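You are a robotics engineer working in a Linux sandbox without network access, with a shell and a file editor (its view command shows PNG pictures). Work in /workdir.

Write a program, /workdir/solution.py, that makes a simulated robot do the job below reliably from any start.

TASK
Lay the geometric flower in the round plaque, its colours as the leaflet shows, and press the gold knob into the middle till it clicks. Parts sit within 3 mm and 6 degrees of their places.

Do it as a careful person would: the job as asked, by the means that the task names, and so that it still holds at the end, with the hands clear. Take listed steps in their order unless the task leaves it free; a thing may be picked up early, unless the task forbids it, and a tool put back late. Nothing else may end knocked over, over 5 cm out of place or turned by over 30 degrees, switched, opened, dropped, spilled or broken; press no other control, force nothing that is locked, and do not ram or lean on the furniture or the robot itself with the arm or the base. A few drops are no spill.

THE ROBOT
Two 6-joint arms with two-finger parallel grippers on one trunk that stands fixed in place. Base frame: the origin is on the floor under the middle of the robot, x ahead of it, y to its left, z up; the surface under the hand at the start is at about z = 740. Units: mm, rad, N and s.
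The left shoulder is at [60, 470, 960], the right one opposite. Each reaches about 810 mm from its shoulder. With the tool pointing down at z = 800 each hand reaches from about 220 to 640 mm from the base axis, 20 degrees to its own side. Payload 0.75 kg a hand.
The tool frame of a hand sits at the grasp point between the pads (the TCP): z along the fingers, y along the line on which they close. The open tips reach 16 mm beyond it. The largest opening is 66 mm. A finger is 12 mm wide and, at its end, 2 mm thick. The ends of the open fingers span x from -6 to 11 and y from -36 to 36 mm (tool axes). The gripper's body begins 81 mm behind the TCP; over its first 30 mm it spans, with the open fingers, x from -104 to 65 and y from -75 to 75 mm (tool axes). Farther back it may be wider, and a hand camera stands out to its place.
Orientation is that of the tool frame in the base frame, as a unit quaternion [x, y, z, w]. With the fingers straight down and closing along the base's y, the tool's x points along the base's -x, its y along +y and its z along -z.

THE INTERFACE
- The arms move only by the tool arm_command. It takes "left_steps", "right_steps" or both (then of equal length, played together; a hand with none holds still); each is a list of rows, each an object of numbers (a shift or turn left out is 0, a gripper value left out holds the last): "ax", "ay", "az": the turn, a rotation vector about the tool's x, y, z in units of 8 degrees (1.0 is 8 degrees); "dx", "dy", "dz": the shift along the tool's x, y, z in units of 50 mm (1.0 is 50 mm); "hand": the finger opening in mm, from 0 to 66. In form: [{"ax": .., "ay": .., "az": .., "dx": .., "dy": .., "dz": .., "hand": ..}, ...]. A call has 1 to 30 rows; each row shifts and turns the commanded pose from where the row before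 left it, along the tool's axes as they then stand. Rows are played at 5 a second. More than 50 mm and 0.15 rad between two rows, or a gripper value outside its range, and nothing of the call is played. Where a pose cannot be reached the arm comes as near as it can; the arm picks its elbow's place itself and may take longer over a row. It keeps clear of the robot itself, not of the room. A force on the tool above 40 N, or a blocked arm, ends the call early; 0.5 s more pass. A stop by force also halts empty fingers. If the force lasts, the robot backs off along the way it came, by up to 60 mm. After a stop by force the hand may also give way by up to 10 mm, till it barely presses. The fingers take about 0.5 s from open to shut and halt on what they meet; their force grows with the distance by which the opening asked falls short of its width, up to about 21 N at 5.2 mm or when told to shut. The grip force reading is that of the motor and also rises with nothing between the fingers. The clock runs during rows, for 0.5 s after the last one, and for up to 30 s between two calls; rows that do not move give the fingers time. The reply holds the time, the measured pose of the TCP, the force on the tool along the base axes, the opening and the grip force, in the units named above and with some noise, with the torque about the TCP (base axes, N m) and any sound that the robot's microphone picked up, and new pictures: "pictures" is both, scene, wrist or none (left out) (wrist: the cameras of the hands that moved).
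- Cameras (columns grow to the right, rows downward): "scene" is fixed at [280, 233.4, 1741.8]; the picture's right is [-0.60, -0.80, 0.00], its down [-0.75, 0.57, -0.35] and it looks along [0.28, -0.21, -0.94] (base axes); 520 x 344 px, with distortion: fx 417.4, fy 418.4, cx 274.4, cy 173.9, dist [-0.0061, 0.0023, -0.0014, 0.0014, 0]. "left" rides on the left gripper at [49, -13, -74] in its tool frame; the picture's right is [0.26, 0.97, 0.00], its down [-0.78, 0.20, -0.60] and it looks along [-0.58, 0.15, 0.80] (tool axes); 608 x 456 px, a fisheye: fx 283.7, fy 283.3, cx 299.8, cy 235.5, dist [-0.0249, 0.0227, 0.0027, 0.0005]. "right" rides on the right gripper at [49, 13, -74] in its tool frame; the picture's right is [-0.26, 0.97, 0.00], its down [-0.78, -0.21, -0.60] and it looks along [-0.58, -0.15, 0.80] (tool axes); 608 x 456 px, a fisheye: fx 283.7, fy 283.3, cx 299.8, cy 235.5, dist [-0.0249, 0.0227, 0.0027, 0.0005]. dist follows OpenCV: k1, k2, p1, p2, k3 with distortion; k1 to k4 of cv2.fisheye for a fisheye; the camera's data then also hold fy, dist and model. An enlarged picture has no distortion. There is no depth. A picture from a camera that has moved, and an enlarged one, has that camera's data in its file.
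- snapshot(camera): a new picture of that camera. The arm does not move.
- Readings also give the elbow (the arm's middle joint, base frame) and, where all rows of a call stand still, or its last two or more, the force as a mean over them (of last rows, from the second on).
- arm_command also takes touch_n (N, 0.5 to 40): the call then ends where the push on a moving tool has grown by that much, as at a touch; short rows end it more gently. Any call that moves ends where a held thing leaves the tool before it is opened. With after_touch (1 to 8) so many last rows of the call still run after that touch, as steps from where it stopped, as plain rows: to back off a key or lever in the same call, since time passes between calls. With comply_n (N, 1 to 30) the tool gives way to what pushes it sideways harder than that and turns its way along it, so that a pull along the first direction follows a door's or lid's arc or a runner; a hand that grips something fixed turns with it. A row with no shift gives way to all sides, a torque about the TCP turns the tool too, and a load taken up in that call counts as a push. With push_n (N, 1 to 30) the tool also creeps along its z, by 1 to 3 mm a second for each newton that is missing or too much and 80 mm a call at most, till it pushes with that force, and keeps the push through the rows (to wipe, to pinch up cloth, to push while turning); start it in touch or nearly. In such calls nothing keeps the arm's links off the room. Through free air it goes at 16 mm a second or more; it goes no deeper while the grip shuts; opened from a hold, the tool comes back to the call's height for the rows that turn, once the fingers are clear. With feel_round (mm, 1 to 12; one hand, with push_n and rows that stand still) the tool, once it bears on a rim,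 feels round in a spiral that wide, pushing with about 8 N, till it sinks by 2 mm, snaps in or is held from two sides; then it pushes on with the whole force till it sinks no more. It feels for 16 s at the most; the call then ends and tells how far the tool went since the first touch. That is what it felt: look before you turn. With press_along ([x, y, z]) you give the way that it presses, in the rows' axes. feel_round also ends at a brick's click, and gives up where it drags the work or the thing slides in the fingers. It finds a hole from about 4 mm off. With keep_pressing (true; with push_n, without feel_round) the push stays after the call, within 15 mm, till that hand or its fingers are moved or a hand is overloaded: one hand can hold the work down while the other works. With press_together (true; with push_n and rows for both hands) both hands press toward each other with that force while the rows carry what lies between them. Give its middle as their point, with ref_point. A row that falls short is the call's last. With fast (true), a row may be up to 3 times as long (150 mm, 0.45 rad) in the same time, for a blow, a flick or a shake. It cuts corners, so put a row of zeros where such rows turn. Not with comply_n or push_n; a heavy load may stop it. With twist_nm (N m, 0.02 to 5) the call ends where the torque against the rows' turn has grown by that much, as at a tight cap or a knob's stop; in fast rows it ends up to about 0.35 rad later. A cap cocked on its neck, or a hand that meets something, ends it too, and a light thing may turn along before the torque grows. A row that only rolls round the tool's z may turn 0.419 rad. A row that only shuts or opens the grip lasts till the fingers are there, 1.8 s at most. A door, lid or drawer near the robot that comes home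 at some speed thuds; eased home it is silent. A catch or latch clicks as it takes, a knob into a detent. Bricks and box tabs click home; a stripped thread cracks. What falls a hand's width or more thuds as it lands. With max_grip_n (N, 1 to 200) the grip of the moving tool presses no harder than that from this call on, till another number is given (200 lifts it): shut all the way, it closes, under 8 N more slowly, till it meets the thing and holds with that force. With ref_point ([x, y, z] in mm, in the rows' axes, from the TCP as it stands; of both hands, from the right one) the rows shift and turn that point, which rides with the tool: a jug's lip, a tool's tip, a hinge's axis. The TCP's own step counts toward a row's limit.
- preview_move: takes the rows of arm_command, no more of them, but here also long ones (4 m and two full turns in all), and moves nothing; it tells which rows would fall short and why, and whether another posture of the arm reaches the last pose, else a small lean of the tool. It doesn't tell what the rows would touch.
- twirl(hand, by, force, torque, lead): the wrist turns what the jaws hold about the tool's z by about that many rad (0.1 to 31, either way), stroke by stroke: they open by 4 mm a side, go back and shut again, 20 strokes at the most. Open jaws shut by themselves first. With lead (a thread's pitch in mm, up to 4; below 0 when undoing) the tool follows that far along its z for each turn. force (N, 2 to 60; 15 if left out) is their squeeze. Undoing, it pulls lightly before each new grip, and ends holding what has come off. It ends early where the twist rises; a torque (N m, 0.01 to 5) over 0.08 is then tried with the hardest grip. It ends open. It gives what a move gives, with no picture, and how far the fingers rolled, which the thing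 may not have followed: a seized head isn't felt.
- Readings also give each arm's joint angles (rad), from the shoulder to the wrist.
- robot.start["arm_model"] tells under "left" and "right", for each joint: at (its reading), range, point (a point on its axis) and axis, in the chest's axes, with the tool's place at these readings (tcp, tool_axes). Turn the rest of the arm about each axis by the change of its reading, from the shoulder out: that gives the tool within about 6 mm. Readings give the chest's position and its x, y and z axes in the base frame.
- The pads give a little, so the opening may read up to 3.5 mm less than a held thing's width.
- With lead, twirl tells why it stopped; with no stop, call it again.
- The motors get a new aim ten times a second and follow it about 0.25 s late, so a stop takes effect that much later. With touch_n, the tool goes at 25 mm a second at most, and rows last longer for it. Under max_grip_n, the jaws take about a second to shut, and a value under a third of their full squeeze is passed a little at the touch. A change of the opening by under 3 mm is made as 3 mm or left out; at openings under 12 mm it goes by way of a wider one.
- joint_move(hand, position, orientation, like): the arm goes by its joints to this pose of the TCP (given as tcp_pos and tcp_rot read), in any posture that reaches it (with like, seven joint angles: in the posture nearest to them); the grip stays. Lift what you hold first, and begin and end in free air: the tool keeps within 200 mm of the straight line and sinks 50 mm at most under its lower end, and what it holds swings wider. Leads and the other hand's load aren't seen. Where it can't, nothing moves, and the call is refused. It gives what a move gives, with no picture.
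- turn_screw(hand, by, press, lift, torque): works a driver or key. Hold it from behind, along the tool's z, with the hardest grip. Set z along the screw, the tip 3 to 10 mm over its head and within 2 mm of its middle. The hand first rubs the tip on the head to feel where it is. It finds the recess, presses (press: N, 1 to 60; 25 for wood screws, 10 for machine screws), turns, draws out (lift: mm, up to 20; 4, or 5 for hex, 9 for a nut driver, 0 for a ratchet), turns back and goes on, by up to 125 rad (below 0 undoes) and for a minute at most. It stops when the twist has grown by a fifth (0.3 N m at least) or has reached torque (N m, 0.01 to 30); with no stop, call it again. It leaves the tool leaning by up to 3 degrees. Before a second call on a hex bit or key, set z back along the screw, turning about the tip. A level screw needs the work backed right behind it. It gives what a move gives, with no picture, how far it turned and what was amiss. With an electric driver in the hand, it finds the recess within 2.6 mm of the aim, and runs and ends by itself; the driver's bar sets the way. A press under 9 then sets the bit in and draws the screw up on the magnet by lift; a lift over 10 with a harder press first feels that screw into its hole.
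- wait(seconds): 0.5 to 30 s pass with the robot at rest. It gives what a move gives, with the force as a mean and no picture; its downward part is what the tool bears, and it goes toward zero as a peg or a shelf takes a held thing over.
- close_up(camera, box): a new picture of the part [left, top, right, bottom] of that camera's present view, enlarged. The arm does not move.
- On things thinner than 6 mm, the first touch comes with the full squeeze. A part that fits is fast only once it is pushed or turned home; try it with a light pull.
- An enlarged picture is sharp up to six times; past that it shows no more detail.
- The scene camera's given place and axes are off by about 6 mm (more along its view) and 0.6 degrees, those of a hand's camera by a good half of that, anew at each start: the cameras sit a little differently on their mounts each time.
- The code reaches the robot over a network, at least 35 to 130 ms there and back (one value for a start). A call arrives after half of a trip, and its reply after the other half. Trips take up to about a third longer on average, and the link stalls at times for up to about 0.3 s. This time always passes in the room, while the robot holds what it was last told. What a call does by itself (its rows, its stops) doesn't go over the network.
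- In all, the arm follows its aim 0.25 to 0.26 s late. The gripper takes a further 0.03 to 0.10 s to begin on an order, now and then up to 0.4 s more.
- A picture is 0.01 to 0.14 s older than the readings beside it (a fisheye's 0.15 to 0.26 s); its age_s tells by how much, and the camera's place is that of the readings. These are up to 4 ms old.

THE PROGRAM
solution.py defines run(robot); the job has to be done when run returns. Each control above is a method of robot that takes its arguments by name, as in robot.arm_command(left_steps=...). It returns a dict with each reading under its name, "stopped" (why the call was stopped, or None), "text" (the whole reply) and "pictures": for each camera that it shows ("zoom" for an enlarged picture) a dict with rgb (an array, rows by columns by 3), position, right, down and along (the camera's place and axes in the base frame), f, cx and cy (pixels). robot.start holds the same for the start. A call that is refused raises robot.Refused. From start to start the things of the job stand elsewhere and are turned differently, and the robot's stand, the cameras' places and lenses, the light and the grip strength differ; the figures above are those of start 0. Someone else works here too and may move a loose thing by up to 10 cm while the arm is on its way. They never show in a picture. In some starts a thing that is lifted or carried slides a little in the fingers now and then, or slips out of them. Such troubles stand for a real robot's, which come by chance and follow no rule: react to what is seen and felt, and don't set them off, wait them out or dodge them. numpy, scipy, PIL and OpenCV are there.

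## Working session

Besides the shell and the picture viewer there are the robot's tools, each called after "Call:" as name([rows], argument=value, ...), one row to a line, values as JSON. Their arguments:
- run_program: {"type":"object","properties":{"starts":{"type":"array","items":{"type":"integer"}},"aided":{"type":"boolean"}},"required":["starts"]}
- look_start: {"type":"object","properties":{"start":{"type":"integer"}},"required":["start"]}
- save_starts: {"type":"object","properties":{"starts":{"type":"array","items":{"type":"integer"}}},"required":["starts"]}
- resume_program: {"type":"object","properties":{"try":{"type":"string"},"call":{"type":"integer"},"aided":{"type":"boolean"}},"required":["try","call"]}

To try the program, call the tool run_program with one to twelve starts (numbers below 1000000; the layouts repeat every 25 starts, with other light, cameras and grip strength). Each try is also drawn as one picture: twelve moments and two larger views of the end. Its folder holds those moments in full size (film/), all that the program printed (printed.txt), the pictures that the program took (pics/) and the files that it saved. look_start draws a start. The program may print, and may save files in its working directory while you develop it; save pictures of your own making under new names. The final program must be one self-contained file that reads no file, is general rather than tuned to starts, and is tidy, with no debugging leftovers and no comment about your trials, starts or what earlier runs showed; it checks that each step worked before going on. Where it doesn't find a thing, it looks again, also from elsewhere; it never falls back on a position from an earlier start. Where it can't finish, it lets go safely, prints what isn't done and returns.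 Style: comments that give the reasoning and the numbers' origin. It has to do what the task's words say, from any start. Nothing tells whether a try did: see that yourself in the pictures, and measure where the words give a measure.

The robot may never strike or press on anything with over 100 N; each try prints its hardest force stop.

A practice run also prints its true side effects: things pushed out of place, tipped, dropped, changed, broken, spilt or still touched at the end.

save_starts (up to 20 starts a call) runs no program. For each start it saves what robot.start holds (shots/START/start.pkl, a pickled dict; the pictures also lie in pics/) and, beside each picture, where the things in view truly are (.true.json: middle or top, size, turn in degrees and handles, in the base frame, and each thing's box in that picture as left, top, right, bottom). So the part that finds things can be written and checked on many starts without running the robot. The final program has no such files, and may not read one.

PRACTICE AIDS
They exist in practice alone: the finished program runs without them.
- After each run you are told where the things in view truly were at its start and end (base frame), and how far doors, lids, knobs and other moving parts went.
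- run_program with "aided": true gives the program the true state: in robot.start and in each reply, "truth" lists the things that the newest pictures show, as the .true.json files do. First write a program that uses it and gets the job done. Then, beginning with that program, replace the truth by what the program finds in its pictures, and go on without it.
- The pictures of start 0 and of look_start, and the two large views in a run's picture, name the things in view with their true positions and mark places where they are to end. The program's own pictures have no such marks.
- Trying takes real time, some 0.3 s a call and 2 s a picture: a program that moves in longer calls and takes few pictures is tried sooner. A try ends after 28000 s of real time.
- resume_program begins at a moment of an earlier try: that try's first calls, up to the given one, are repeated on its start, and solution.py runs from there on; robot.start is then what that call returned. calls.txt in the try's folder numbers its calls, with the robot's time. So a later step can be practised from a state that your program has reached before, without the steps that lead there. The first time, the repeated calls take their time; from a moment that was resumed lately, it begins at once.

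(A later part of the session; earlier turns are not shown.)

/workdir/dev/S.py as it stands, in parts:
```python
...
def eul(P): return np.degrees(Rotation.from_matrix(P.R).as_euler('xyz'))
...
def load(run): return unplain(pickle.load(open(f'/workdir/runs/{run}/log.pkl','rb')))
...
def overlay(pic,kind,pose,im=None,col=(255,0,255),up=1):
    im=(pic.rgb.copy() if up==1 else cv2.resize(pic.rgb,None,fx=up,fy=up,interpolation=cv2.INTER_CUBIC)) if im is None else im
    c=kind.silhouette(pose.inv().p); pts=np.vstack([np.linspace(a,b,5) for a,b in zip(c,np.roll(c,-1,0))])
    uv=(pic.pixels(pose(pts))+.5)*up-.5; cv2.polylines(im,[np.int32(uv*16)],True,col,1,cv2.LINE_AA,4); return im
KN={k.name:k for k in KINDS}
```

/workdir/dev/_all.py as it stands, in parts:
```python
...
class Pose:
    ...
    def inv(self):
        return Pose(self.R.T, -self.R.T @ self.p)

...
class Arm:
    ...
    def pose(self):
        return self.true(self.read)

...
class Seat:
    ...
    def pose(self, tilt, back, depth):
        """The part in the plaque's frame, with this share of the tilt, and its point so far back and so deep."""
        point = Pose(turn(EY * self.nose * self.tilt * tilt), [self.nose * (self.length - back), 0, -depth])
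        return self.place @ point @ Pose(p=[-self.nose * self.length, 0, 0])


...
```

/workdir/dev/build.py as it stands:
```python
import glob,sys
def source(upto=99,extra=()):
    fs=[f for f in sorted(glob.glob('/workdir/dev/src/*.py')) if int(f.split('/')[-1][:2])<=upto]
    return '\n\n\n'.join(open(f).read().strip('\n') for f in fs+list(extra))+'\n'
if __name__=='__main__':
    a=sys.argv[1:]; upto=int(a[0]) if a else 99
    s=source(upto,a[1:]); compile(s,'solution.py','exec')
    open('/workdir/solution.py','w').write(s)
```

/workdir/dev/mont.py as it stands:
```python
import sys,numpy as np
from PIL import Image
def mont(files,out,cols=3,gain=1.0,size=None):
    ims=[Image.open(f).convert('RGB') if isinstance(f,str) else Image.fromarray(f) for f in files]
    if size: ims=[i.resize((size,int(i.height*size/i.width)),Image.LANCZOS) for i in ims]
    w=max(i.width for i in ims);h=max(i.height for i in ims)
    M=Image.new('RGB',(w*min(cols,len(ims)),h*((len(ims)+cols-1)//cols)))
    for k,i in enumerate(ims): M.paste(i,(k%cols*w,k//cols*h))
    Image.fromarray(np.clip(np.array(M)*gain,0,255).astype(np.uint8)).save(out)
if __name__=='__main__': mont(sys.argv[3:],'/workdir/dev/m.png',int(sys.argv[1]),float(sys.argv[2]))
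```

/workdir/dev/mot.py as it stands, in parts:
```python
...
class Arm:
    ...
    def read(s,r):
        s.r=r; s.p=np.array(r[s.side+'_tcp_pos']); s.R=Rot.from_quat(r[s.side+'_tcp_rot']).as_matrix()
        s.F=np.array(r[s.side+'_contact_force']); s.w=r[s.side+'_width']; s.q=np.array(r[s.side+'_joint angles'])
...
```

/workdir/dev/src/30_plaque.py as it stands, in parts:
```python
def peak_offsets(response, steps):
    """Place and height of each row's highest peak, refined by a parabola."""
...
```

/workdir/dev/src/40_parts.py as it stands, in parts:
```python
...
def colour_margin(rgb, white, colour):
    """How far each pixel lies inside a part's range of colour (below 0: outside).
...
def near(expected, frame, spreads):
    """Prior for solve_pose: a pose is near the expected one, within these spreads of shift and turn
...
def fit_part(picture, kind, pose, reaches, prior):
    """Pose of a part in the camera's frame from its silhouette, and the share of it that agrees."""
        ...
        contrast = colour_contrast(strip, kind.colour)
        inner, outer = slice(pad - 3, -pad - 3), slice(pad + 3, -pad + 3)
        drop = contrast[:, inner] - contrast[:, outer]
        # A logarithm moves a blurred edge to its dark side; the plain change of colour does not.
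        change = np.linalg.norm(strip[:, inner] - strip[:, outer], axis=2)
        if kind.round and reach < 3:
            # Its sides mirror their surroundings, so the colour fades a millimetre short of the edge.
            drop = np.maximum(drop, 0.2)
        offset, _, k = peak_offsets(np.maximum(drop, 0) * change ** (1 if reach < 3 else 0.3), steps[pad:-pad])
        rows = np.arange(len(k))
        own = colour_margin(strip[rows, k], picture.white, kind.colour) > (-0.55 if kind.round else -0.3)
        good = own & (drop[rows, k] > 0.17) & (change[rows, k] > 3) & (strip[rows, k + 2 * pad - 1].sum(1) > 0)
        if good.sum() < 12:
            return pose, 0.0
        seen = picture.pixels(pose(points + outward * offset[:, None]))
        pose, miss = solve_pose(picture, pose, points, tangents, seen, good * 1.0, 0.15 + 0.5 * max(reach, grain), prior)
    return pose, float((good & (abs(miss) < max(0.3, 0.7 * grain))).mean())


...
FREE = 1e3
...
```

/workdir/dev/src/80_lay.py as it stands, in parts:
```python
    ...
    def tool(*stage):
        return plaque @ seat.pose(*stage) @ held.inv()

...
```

```bash
cd /workdir; grep -vE '^[0-9]+ (plaque|slide|find|width|scene)' runs/016_start13/notes.txt | cut -c1-150 | sed 's/, / /g'
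```

```text
25 left dq [-1.29 -0.16 0.22 3.04 -0.57 1.06] shift [-1.8 1.4 -2.4] cam [0.24 0.08 -0.0] [0.0 2.3 0.3] res [0.6 0.9 0.9 0.8 0.7 0.4] p
43 right dq [-0.59 -0.72 0.86 0.85 -1.12 2.76] shift [-6.4 5.6 -3.7] cam [-0.01 0.2 0.0] [0.2 -0.8 -6.1] res [1.0 1.2 1.0 0.3 0.8 0.3]
81 PLAN yellow petal pocket 0 direct True lengthwise False [0.0 -0.14] cost 0.1 opening 41.0
86 pick err [-0.4 -0.5 0.5]
90 held [0.9 0.7 24.8] [-0.1 0.7 0.6] [-0.2 -0.2 0.0] 0.91
93 hover [1.6 2.8 3.9] [0.5 -7.3 0.4]
94 hover [3.0 1.2 3.1] [0.2 -7.5 0.1]
95 hover [3.4 0.6 3.4] [0.1 -7.7 0.2]
96 dip   [2.9 0.2 -6.5] [-0.5 -7.6 -0.0] [-3.7 4.6 1.4]
97 ahead [0.8 0.9 -6.2] [0.2 -7.9 -0.6] [4.6 -13.0 -5.6]
98 level [-0.2 1.0 -6.0] [0.2 -0.1 -0.3] [-4.9 3.7 4.4]
98 INSERT yellow petal 0 nose -1 True
103 seated [-1.5 0.1 2.0] [0.4 3.6 1.5] 0.9
105 PLAN yellow petal pocket 2 direct True lengthwise False [3.14 0.0] cost 0.0 opening 41.0
110 pick err [-0.9 0.7 -2.9]
111 pick err [-0.1 0.2 -0.1]
115 held [-0.4 0.7 24.0] [-0.3 -0.7 0.4] [0.2 0.7 0.1] 0.85
118 hover [2.7 -0.2 6.0] [0.3 -7.6 0.2]
119 dip   [3.2 1.9 -2.1] [0.5 -7.8 0.1] [1.3 -1.6 0.7]
120 ahead [-1.7 0.2 -2.9] [0.2 -7.4 -0.1] [-8.7 3.1 1.5]
121 level [-2.1 -0.4 -4.9] [-0.2 0.5 -0.4] [5.1 -10.0 0.2]
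121 INSERT yellow petal 2 nose -1 True
126 seated [0.8 0.3 2.0] [-0.5 1.4 0.0] 0.95
128 PLAN yellow petal pocket 4 direct True lengthwise False [0.0 0.21] cost 0.1 opening 41.0
133 pick err [-2.9 -0.4 -3.5]
134 pick err [1.4 -1.1 1.2]
138 held [-2.2 0.6 24.2] [-0.1 0.6 1.9] [0.0 -1.4 0.6] 0.95
141 hover [5.5 2.8 5.5] [0.3 -8.3 -0.3]
142 hover [5.4 1.7 4.2] [0.3 -7.9 -0.1]
143 hover [4.9 0.6 4.8] [-0.1 -7.8 -0.1]
144 dip   [1.6 0.6 -6.1] [0.1 -7.4 0.1] [-4.2 6.4 0.3]
145 ahead [0.5 0.5 -6.3] [-0.1 -8.0 0.3] [9.4 -11.2 -4.6]
146 level [-0.4 0.5 -6.8] [-0.1 -0.3 0.1] [-0.8 3.2 2.3]
146 INSERT yellow petal 4 nose -1 True
151 seated [-0.4 -0.3 -0.7] [1.0 -1.0 0.0] 1.0
153 PLAN teal petal pocket 1 direct True lengthwise False [0.0 -0.14] cost 0.1 opening 41.0
158 pick err [-0.2 -0.1 0.4]
162 held [1.0 0.7 25.0] [0.5 0.7 0.3] [0.0 0.2 -0.3] 0.83
165 hover [2.6 1.4 2.1] [0.4 -7.3 0.0]
166 hover [4.5 -0.4 5.5] [-0.2 -8.2 0.0]
167 dip   [4.4 -0.0 -4.4] [0.0 -7.8 0.3] [-3.4 4.9 1.1]
168 ahead [0.5 0.6 -6.6] [0.2 -7.8 0.3] [7.9 -9.3 -4.6]
169 level [0.3 0.4 -6.4] [0.2 0.1 0.2] [-4.5 7.6 6.6]
169 INSERT teal petal 1 nose -1 True
174 seated [-0.8 -0.0 1.6] [3.0 -1.0 0.4] 0.9
176 PLAN teal petal pocket 5 direct True lengthwise False [0.0 0.0] cost 0.0 opening 41.0
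181 pick err [0.2 0.2 -0.7]
185 held [0.0 0.7 22.5] [0.4 0.7 1.3] [-0.3 -0.1 -0.1] 0.96
188 hover [6.2 -0.0 4.5] [0.1 -8.3 -0.1]
189 hover [5.0 -0.3 2.9] [-0.1 -7.6 0.4]
190 dip   [5.3 -0.5 -3.1] [-0.0 -7.9 0.3] [-0.9 0.2 1.1]
191 ahead [0.6 0.8 -6.4] [0.4 -7.4 0.1] [3.3 2.0 2.2]
192 level [-0.1 0.5 -6.6] [0.3 0.3 0.4] [-0.4 7.3 4.3]
192 INSERT teal petal 5 nose -1 True
197 seated [-1.1 0.3 0.0] [1.8 0.7 1.3] 0.72
199 PLAN teal petal pocket 3 direct True lengthwise False [0.0 0.0] cost 0.0 opening 41.0
204 pick err [-0.5 -0.9 0.5]
208 held [-0.4 0.7 24.0] [0.0 0.7 1.0] [0.1 -0.5 0.1] 0.93
211 hover [2.9 0.8 5.3] [0.2 -7.8 -0.2]
212 dip   [4.6 1.2 -2.7] [0.1 -8.0 -0.1] [-2.3 2.3 0.2]
213 ahead [0.1 0.9 -3.7] [0.3 -7.7 -0.4] [3.0 -8.1 -2.5]
214 level [-0.4 0.8 -6.6] [0.2 0.2 -0.1] [-3.4 1.5 2.3]
214 INSERT teal petal 3 nose -1 True
219 seated [-1.1 0.1 0.8] [-1.6 3.3 1.0] 0.86
223 PLAN blue petal pocket 8 direct True lengthwise False [0.0 -0.28] cost 0.2 opening 51.9
228 pick err [0.6 0.6 0.0]
232 held [3.7 0.6 23.8] [-0.8 0.6 0.9] [-0.2 1.3 0.2] 0.89
235 hover [4.6 -3.8 3.6] [-0.2 -6.0 0.0]
236 hover [4.4 -0.7 4.6] [0.2 -6.3 -0.5]
237 dip   [2.9 -0.6 -4.8] [-0.1 -6.3 -0.2] [0.1 0.1 0.9]
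238 ahead [-0.5 0.1 -6.1] [-0.3 -6.1 0.0] [7.5 10.4 -5.2]
239 level [-0.6 -0.1 -5.5] [-0.3 -0.1 0.1] [-3.3 -4.1 5.6]
239 INSERT blue petal 8 nose -1 True
244 seated [-0.7 -0.2 -0.9] [-0.2 2.4 -0.5] 0.99
246 PLAN blue petal pocket 10 direct True lengthwise False [0.0 0.0] cost 0.0 opening 51.9
251 pick err [0.1 0.3 0.9]
255 held [0.5 0.6 24.7] [-0.2 0.6 0.7] [-0.1 1.0 0.9] 0.92
258 hover [3.1 1.2 3.7] [0.4 -6.2 0.1]
259 hover [3.5 0.5 3.8] [0.2 -6.3 -0.0]
260 dip   [3.9 0.6 -4.1] [0.2 -6.5 0.1] [-0.3 -1.3 0.5]
261 ahead [-1.8 0.0 -4.3] [0.4 -5.9 0.2] [-5.8 -5.9 2.4]
262 level [-2.6 0.6 -2.2] [-0.0 0.4 0.5] [-1.9 1.9 3.3]
262 INSERT blue petal 10 nose -1 False
265 held [0.4 0.6 24.7] [0.1 -0.0 -0.0] [-0.0 0.1 -0.2] 0.92
268 hover [3.7 -1.3 4.9] [-0.3 -6.1 -0.0]
269 dip   [4.7 1.4 -4.9] [0.4 -6.5 -0.0] [-1.4 -2.5 2.7]
270 ahead [-1.1 0.2 -4.8] [0.3 -5.8 0.3] [-6.2 -4.6 1.6]
271 level [-1.8 0.7 -5.9] [0.4 0.3 0.6] [-0.8 5.3 0.1]
271 INSERT blue petal 10 nose -1 True
276 seated [-0.6 -0.1 -1.0] [-1.0 -2.1 0.2] 0.93
278 PLAN blue petal pocket 6 direct True lengthwise False [0.0 0.0] cost 0.0 opening 51.9
283 pick err [0.2 0.0 -0.1]
287 held [0.8 0.6 24.1] [-0.4 0.6 0.3] [0.0 -2.5 0.2] 0.95
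290 hover [4.4 0.6 5.3] [0.2 -6.5 0.3]
291 dip   [4.1 0.9 -3.1] [0.3 -6.3 -0.2] [0.5 1.0 1.9]
292 ahead [-0.3 1.0 -4.2] [0.2 -5.8 -0.7] [0.0 -4.7 1.3]
293 level [-0.9 1.0 -4.9] [0.2 0.1 0.3] [5.8 1.6 0.0]
293 INSERT blue petal 6 nose -1 True
298 seated [-0.3 -0.0 -1.3] [-1.0 -4.9 0.2] 1.0
298 TROUBLE a blue petal does not lie in its pocket
309 PLAN blue petal pocket 6 direct True lengthwise False [0.0 0.0] cost 0.0 opening 51.9
314 pick err [-0.9 0.4 0.0]
318 held [-0.3 0.7 24.4] [-0.5 0.7 0.2] [0.2 2.9 0.1] 0.85
321 hover [5.5 0.3 6.0] [0.1 -6.0 -0.0]
322 hover [4.8 -0.1 4.4] [0.1 -6.4 -0.2]
323 dip   [4.1 0.3 -3.6] [0.1 -6.4 -0.0] [-2.2 -2.6 0.9]
324 ahead [-1.3 0.4 -3.9] [0.0 -5.9 -0.3] [-1.0 -5.8 2.4]
325 level [-1.9 1.2 -2.2] [0.1 0.1 0.3] [3.3 -2.2 5.0]
325 INSERT blue petal 6 nose -1 False
328 held [-0.2 0.7 24.3] [-0.1 0.1 0.1] [0.2 3.4 -0.3] 0.87
331 hover [4.8 -0.2 4.5] [-0.3 -6.3 -0.2]
332 dip   [5.1 -0.5 -3.5] [-0.2 -6.7 0.1] [-0.7 -1.6 1.1]
333 ahead [-0.6 0.8 -4.4] [0.1 -5.9 -0.4] [-1.4 -6.1 2.1]
334 level [-0.5 0.6 -5.6] [0.0 0.2 -0.0] [4.2 0.9 -0.3]
334 INSERT blue petal 6 nose -1 True
339 seated [-0.7 -0.1 -1.1] [-1.1 1.9 -0.2] 1.0
341 PLAN green petal pocket 9 direct True lengthwise False [0.0 -0.07] cost 0.0 opening 51.9
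346 pick err [0.1 0.0 1.1]
350 held [1.9 0.6 24.9] [-0.9 0.6 0.8] [-0.2 -2.1 0.2] 0.88
353 hover [0.0 -0.4 2.8] [0.0 -6.3 -0.1]
354 hover [2.7 -1.6 3.0] [-0.2 -6.0 -0.2]
355 hover [2.7 -0.4 3.1] [0.1 -6.1 -0.1]
357 dip   [3.6 1.4 -5.3] [0.2 -6.0 -0.1] [-2.7 -5.1 3.4]
358 ahead [-1.2 0.1 -6.8] [-0.2 -6.0 0.2] [3.2 12.2 -2.7]
359 level [-1.5 -0.3 -6.3] [-0.0 0.4 0.1] [-6.5 -7.0 4.4]
359 INSERT green petal 9 nose -1 True
364 seated [-1.4 -0.4 1.1] [-1.6 0.6 -0.6] 0.98
366 PLAN green petal pocket 7 direct True lengthwise False [0.0 -0.07] cost 1.2 opening 51.9
371 pick err [-0.3 -0.7 -1.3]
375 held [1.8 0.9 23.3] [-1.7 0.9 0.2] [0.1 -3.7 0.4] 0.73
378 hover [5.7 -1.1 5.2] [-0.1 -6.7 0.2]
379 hover [5.1 0.1 4.1] [-0.1 -6.4 0.2]
380 dip   [4.9 0.2 -3.6] [0.2 -6.6 -0.2] [1.5 0.2 1.5]
381 ahead [-0.7 0.4 -4.1] [0.2 -5.9 -0.5] [6.9 4.2 -0.3]
382 level [-5.9 4.6 -0.5] [0.3 0.6 0.2] [-4.6 -7.5 8.9]
382 INSERT green petal 7 nose -1 False
385 held [1.4 0.7 23.8] [0.3 -0.2 -0.5] [0.3 1.7 -0.2] 0.79
388 hover [5.3 -0.1 6.1] [0.2 -6.3 -0.2]
389 hover [3.7 -1.5 0.4] [-0.4 -6.1 0.0]
390 hover [3.6 0.1 5.0] [0.1 -6.6 -0.0]
391 dip   [3.4 0.7 -3.2] [0.0 -6.5 0.1] [-3.4 -5.1 1.3]
392 ahead [-0.9 0.7 -4.3] [0.1 -5.7 0.3] [7.6 4.2 -1.1]
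393 level [-8.7 7.1 -0.6] [0.5 0.5 0.7] [-5.3 -7.3 9.3]
393 INSERT green petal 7 nose -1 False
396 held [2.7 1.1 22.3] [-1.4 0.4 1.4] [-0.3 2.1 2.3] 0.59
399 hover [4.8 0.8 7.7] [0.2 -6.4 0.0]
400 dip   [3.8 -0.8 -3.9] [-0.2 -6.4 0.1] [-4.1 -5.2 3.1]
401 ahead [-0.7 -0.2 -5.1] [0.0 -6.2 0.3] [9.5 7.1 -1.8]
402 level [-1.1 0.5 -5.6] [0.3 -0.2 0.7] [-0.7 -5.4 5.9]
402 INSERT green petal 7 nose -1 True
407 seated [-1.1 -0.3 0.6] [-3.1 -2.1 -0.1] 0.93
409 PLAN green petal pocket 11 direct True lengthwise False [3.14 -0.28] cost 0.2 opening 51.9
414 pick err [-0.3 -0.4 -1.3]
418 held [-1.3 0.8 23.0] [-0.1 -0.8 0.9] [-0.2 1.0 0.6] 0.86
421 hover [2.6 1.4 6.0] [0.4 -6.0 -0.0]
422 hover [4.0 0.2 2.9] [0.2 -6.4 -0.1]
423 dip   [4.0 -0.3 -2.3] [0.1 -6.3 -0.0] [0.6 -0.5 0.1]
424 ahead [-1.2 -0.4 -2.6] [0.1 -6.1 0.1] [-4.9 -6.4 4.3]
425 level [-0.7 -0.4 -6.1] [-0.1 0.1 0.2] [2.3 2.9 0.4]
425 INSERT green petal 11 nose -1 True
430 seated [-0.1 -0.3 1.4] [-1.2 -0.6 -0.3] 0.88
434 PLAN gold knob pocket 12 direct True lengthwise False [0.0 0.28] cost 0.2 opening 44.0
440 pick err [-4.4 4.6 0.1]
441 pick err [-7.8 5.1 -0.7]
445 held [9.0 0.4 27.1] [-2.7 0.4 0.4] [-0.2 -0.4 -0.6] 1.0
448 hover [9.2 -15.9 13.8] [-1.0 -10.9 0.3]
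449 hover [5.7 -12.7 8.3] [-0.7 -9.8 0.1]
450 hover [3.4 -7.8 4.5] [0.2 -9.6 -0.1]
452 dip   [8.6 -4.0 -1.8] [-0.3 -9.8 0.7] [4.9 -6.0 2.3]
453 ahead [-9.7 -5.9 -1.3] [-0.3 -9.4 -0.3] [0.0 1.9 -1.1]
454 STOPPED stopped in row 5 (left hand): the held thing left the tool; the commanded pose is now the measured one
454 TROUBLE stopped in row 5 (left hand): the held thing left the tool; the commanded pose is now the measured one
464 TROUBLE no loose gold knob is in sight
473 TROUBLE no loose gold knob is in sight
482 TROUBLE no loose gold knob is in sight
491 TROUBLE no loose gold knob is in sight
```

View /workdir/runs/016_start13/film.png

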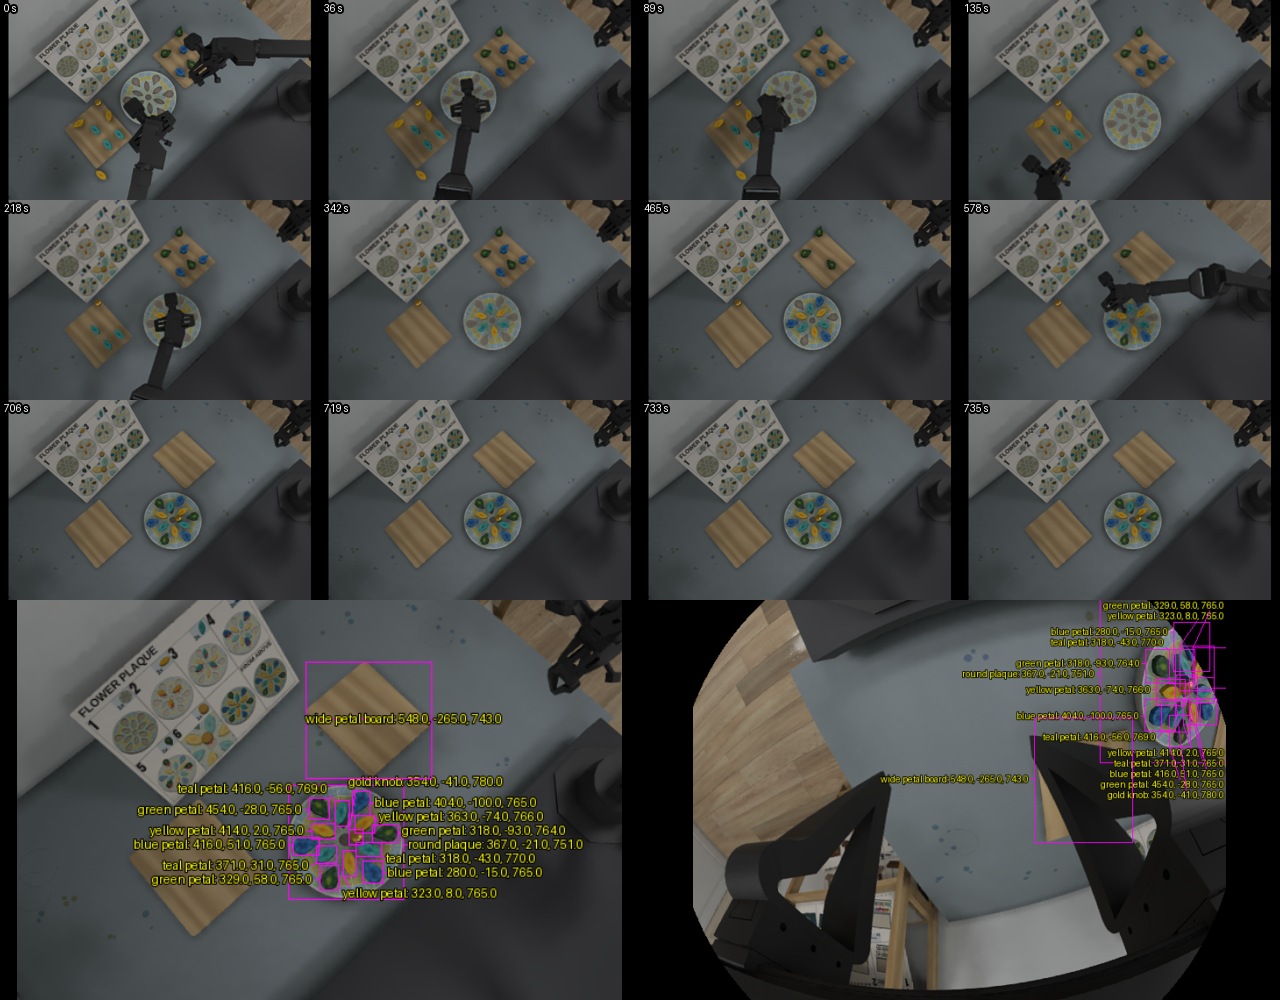

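```bash
cd /workdir/dev; cat > v1.py <<'E'
from S import *
L=load(sys.argv[1]); ims=[]
H=[e for e in L if e['tag']=='held']
for k in map(int,sys.argv[2:]):
    e=H[k]; p=e['pic']; kind=KN[e['name']]; tool=p.pose.inv()@p.tool
    im=overlay(p,kind,tool@e['held']); im=np.clip(im*1.5,0,255).astype(np.uint8)
    cv2.putText(im,f"{e['n']} {e['share']:.2f}",(5,25),0,.8,(255,255,0),2); ims.append(cv2.resize(im,(500,500),interpolation=cv2.INTER_AREA))
print(len(H),p.rgb.shape)
while len(ims)%3: ims.append(ims[0]*0)
Image.fromarray(np.vstack([np.hstack(ims[i:i+3]) for i in range(0,len(ims),3)])).save('m.png')
E
python3 v1.py 016_start13 0 4 9 13 15 17
```

```text
18 (608, 608, 3)
```

View /workdir/dev/m.png

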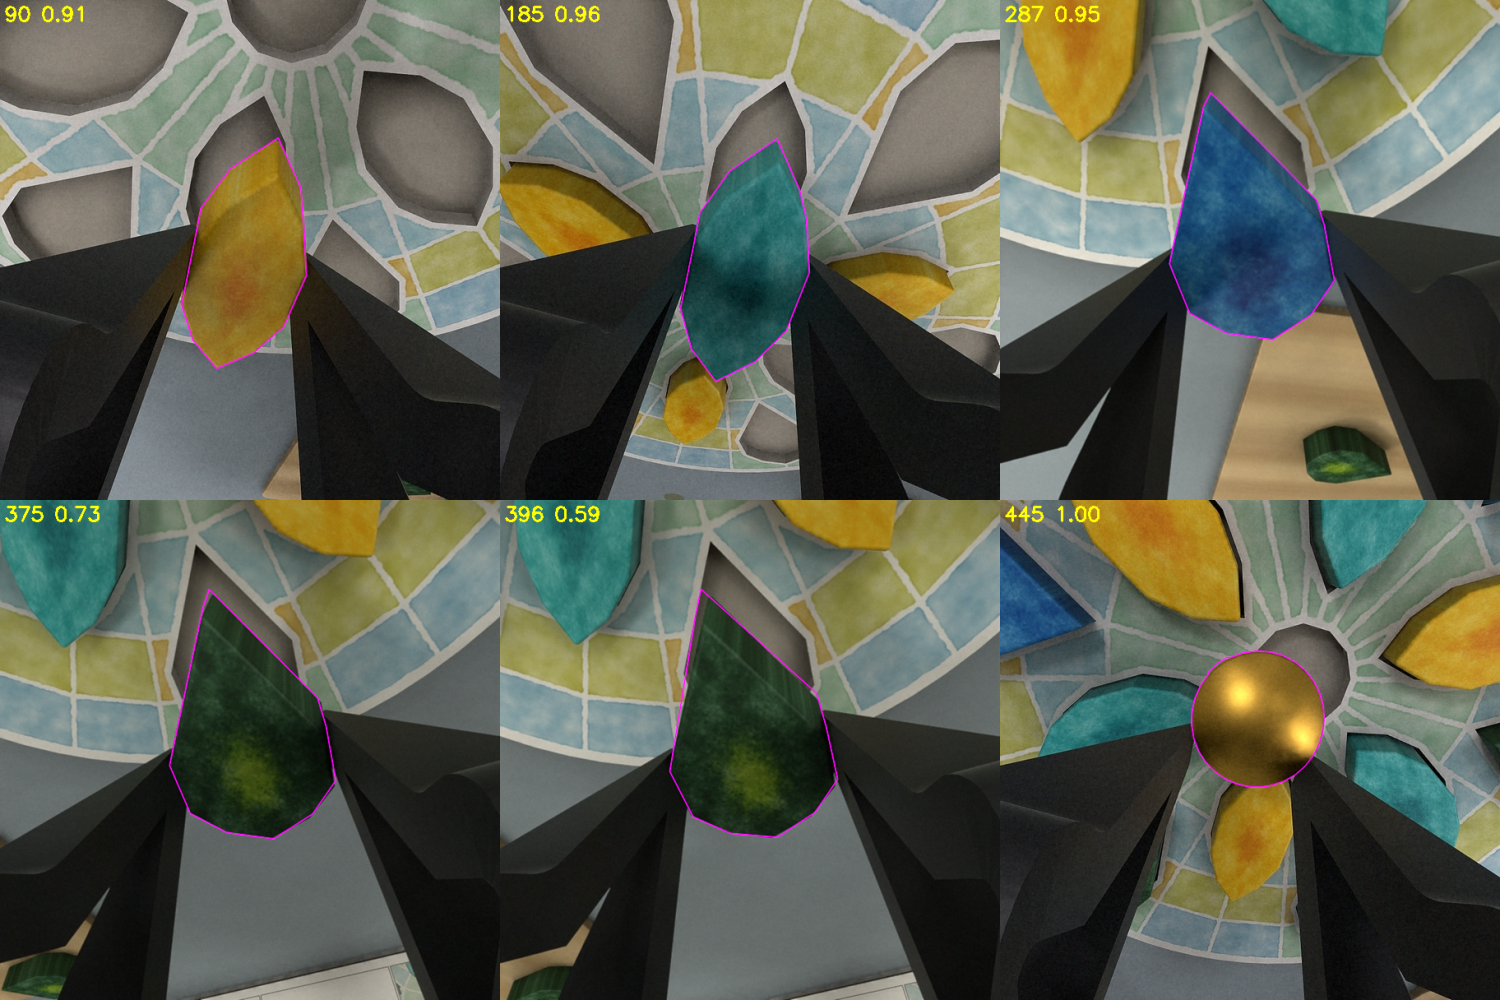

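```bash
cd /workdir/dev; python3 - <<'E'
s=open('src/40_parts.py').read()
s=s.replace('''        offset, _, k = peak_offsets(np.maximum(drop, 0) * change ** (1 if reach < 3 else 0.3), steps[pad:-pad])
        rows = np.arange(len(k))
        own = colour_margin(strip[rows, k], picture.white, kind.colour) > (-0.55 if kind.round else -0.3)
        good = own & (drop[rows, k] > 0.17)''','''        own = colour_margin(strip[:, :-2 * pad], picture.white, kind.colour) + (0.55 if kind.round else 0.3)
        response = np.maximum(drop, 0) * change ** (1 if reach < 3 else 0.3) * np.clip(own / 0.3, 0, 1) ** 2
        offset, _, k = peak_offsets(response, steps[pad:-pad])
        rows = np.arange(len(k))
        good = (own[rows, k] > 0) & (drop[rows, k] > 0.17)''')
open('src/40_parts.py','w').write(s)
E
cat > v2.py <<'E'
from S import *
L=load(sys.argv[1])
for e in [e for e in L if e['tag']=='held']:
    p=e['pic']; kind=KN[e['name']]; ex=e['expected']; tool=p.pose.inv()@p.tool; o=''
    for ps in (0.05,0.003):
        pose=tool@ex; spin=0.1 if kind.round else 0.05
        pose,_=fit_part(p,kind,pose,(6,4,3),near(pose,tool.R,(FREE,0.3,1,0.002,0.005,0.005)))
        pose,share=fit_part(p,kind,pose,(3,2.5,1.5,1,.7,.5),near(tool@ex,tool.R,(FREE,1.5,6,0.002,ps,spin)))
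        d=ex.inv()@tool.inv()@pose; o+=f'  {d.p.round(1)} {eul(d).round(1)} {share:.2f}'
    print(e['n'],kind.name[:5],o)
E
python3 v2.py 016_start13
```

```text
90 yello   [-0.2  0.7  0.7] [-0.  -0.1  0.1] 0.90  [-0.2  0.7  0.7] [-0.  -0.   0.1] 0.91
115 yello   [-0.3 -0.7  0.4] [0.  0.7 0.1] 0.85  [-0.2 -0.7  0.5] [0.  0.  0.1] 0.86
138 yello   [-0.2  0.6  1.9] [ 0.1 -1.4  0.7] 0.96  [-0.3  0.7  2.1] [ 0.1 -0.   0.7] 0.93
162 teal    [0.5 0.7 0.3] [ 0.   0.2 -0.3] 0.83  [0.5 0.7 0.3] [ 0.   0.  -0.3] 0.83
185 teal    [0.3 0.7 1.3] [-0.  -0.1 -0. ] 0.95  [0.3 0.7 1.3] [-0. -0.  0.] 0.95
208 teal    [0.  0.7 1. ] [ 0.  -0.5  0. ] 0.92  [-0.   0.7  1. ] [ 0.  -0.   0.1] 0.93
232 blue    [-0.8  0.6  0.8] [-0.1  1.3  0.2] 0.88  [-0.5  0.5  0.5] [-0.1  0.   0.3] 0.89
255 blue    [-0.2  0.6  0.7] [0.  1.1 0.9] 0.91  [0.  0.7 0.5] [-0.   0.   0.9] 0.92
265 blue    [ 0.1 -0.  -0. ] [ 0.   0.1 -0.2] 0.92  [ 0.1 -0.  -0. ] [ 0.   0.  -0.2] 0.92
287 blue    [-0.4  0.6  0.3] [-0.  -2.4  0.2] 0.95  [-0.8  0.6  0.6] [ 0.  -0.   0.3] 0.91
318 blue    [-0.5  0.7  0.1] [ 0.   5.  -0.3] 0.90  [ 0.   0.7 -0.2] [-0.   0.   0.3] 0.80
328 blue    [-0.1  0.   0.1] [ 0.   3.3 -0.3] 0.87  [ 0.1 -0.   0.1] [-0.   0.   0.2] 0.84
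350 green   [-1.   0.6  0.8] [-0.  -1.4  0.1] 0.87  [-1.3  0.6  1.1] [-0.  -0.   0.1] 0.87
375 green   [-1.8  0.9  0.2] [-0.  -3.7  0.4] 0.73  [-2.6  0.9  0.9] [-0.  -0.1  0.6] 0.67
385 green   [ 0.4 -0.2 -0.5] [ 0.   1.4 -0.1] 0.79  [ 0.6 -0.2 -0.6] [ 0.   0.  -0.1] 0.79
396 green   [-0.5  0.   0.2] [ 0.   5.3 -0.4] 0.88  [ 0.2 -0.  -0.3] [-0.   0.   0.2] 0.75
418 green   [-0.1 -0.8  0.9] [-0.2  1.   0.6] 0.87  [ 0.  -0.8  1. ] [-0.2  0.1  0.5] 0.87
445 gold    [-2.7  0.4  0.5] [-0.2 -0.1 -0.5] 1.00  [-2.6  0.6  0. ] [ 0.1 -0.   0.2] 1.00
```

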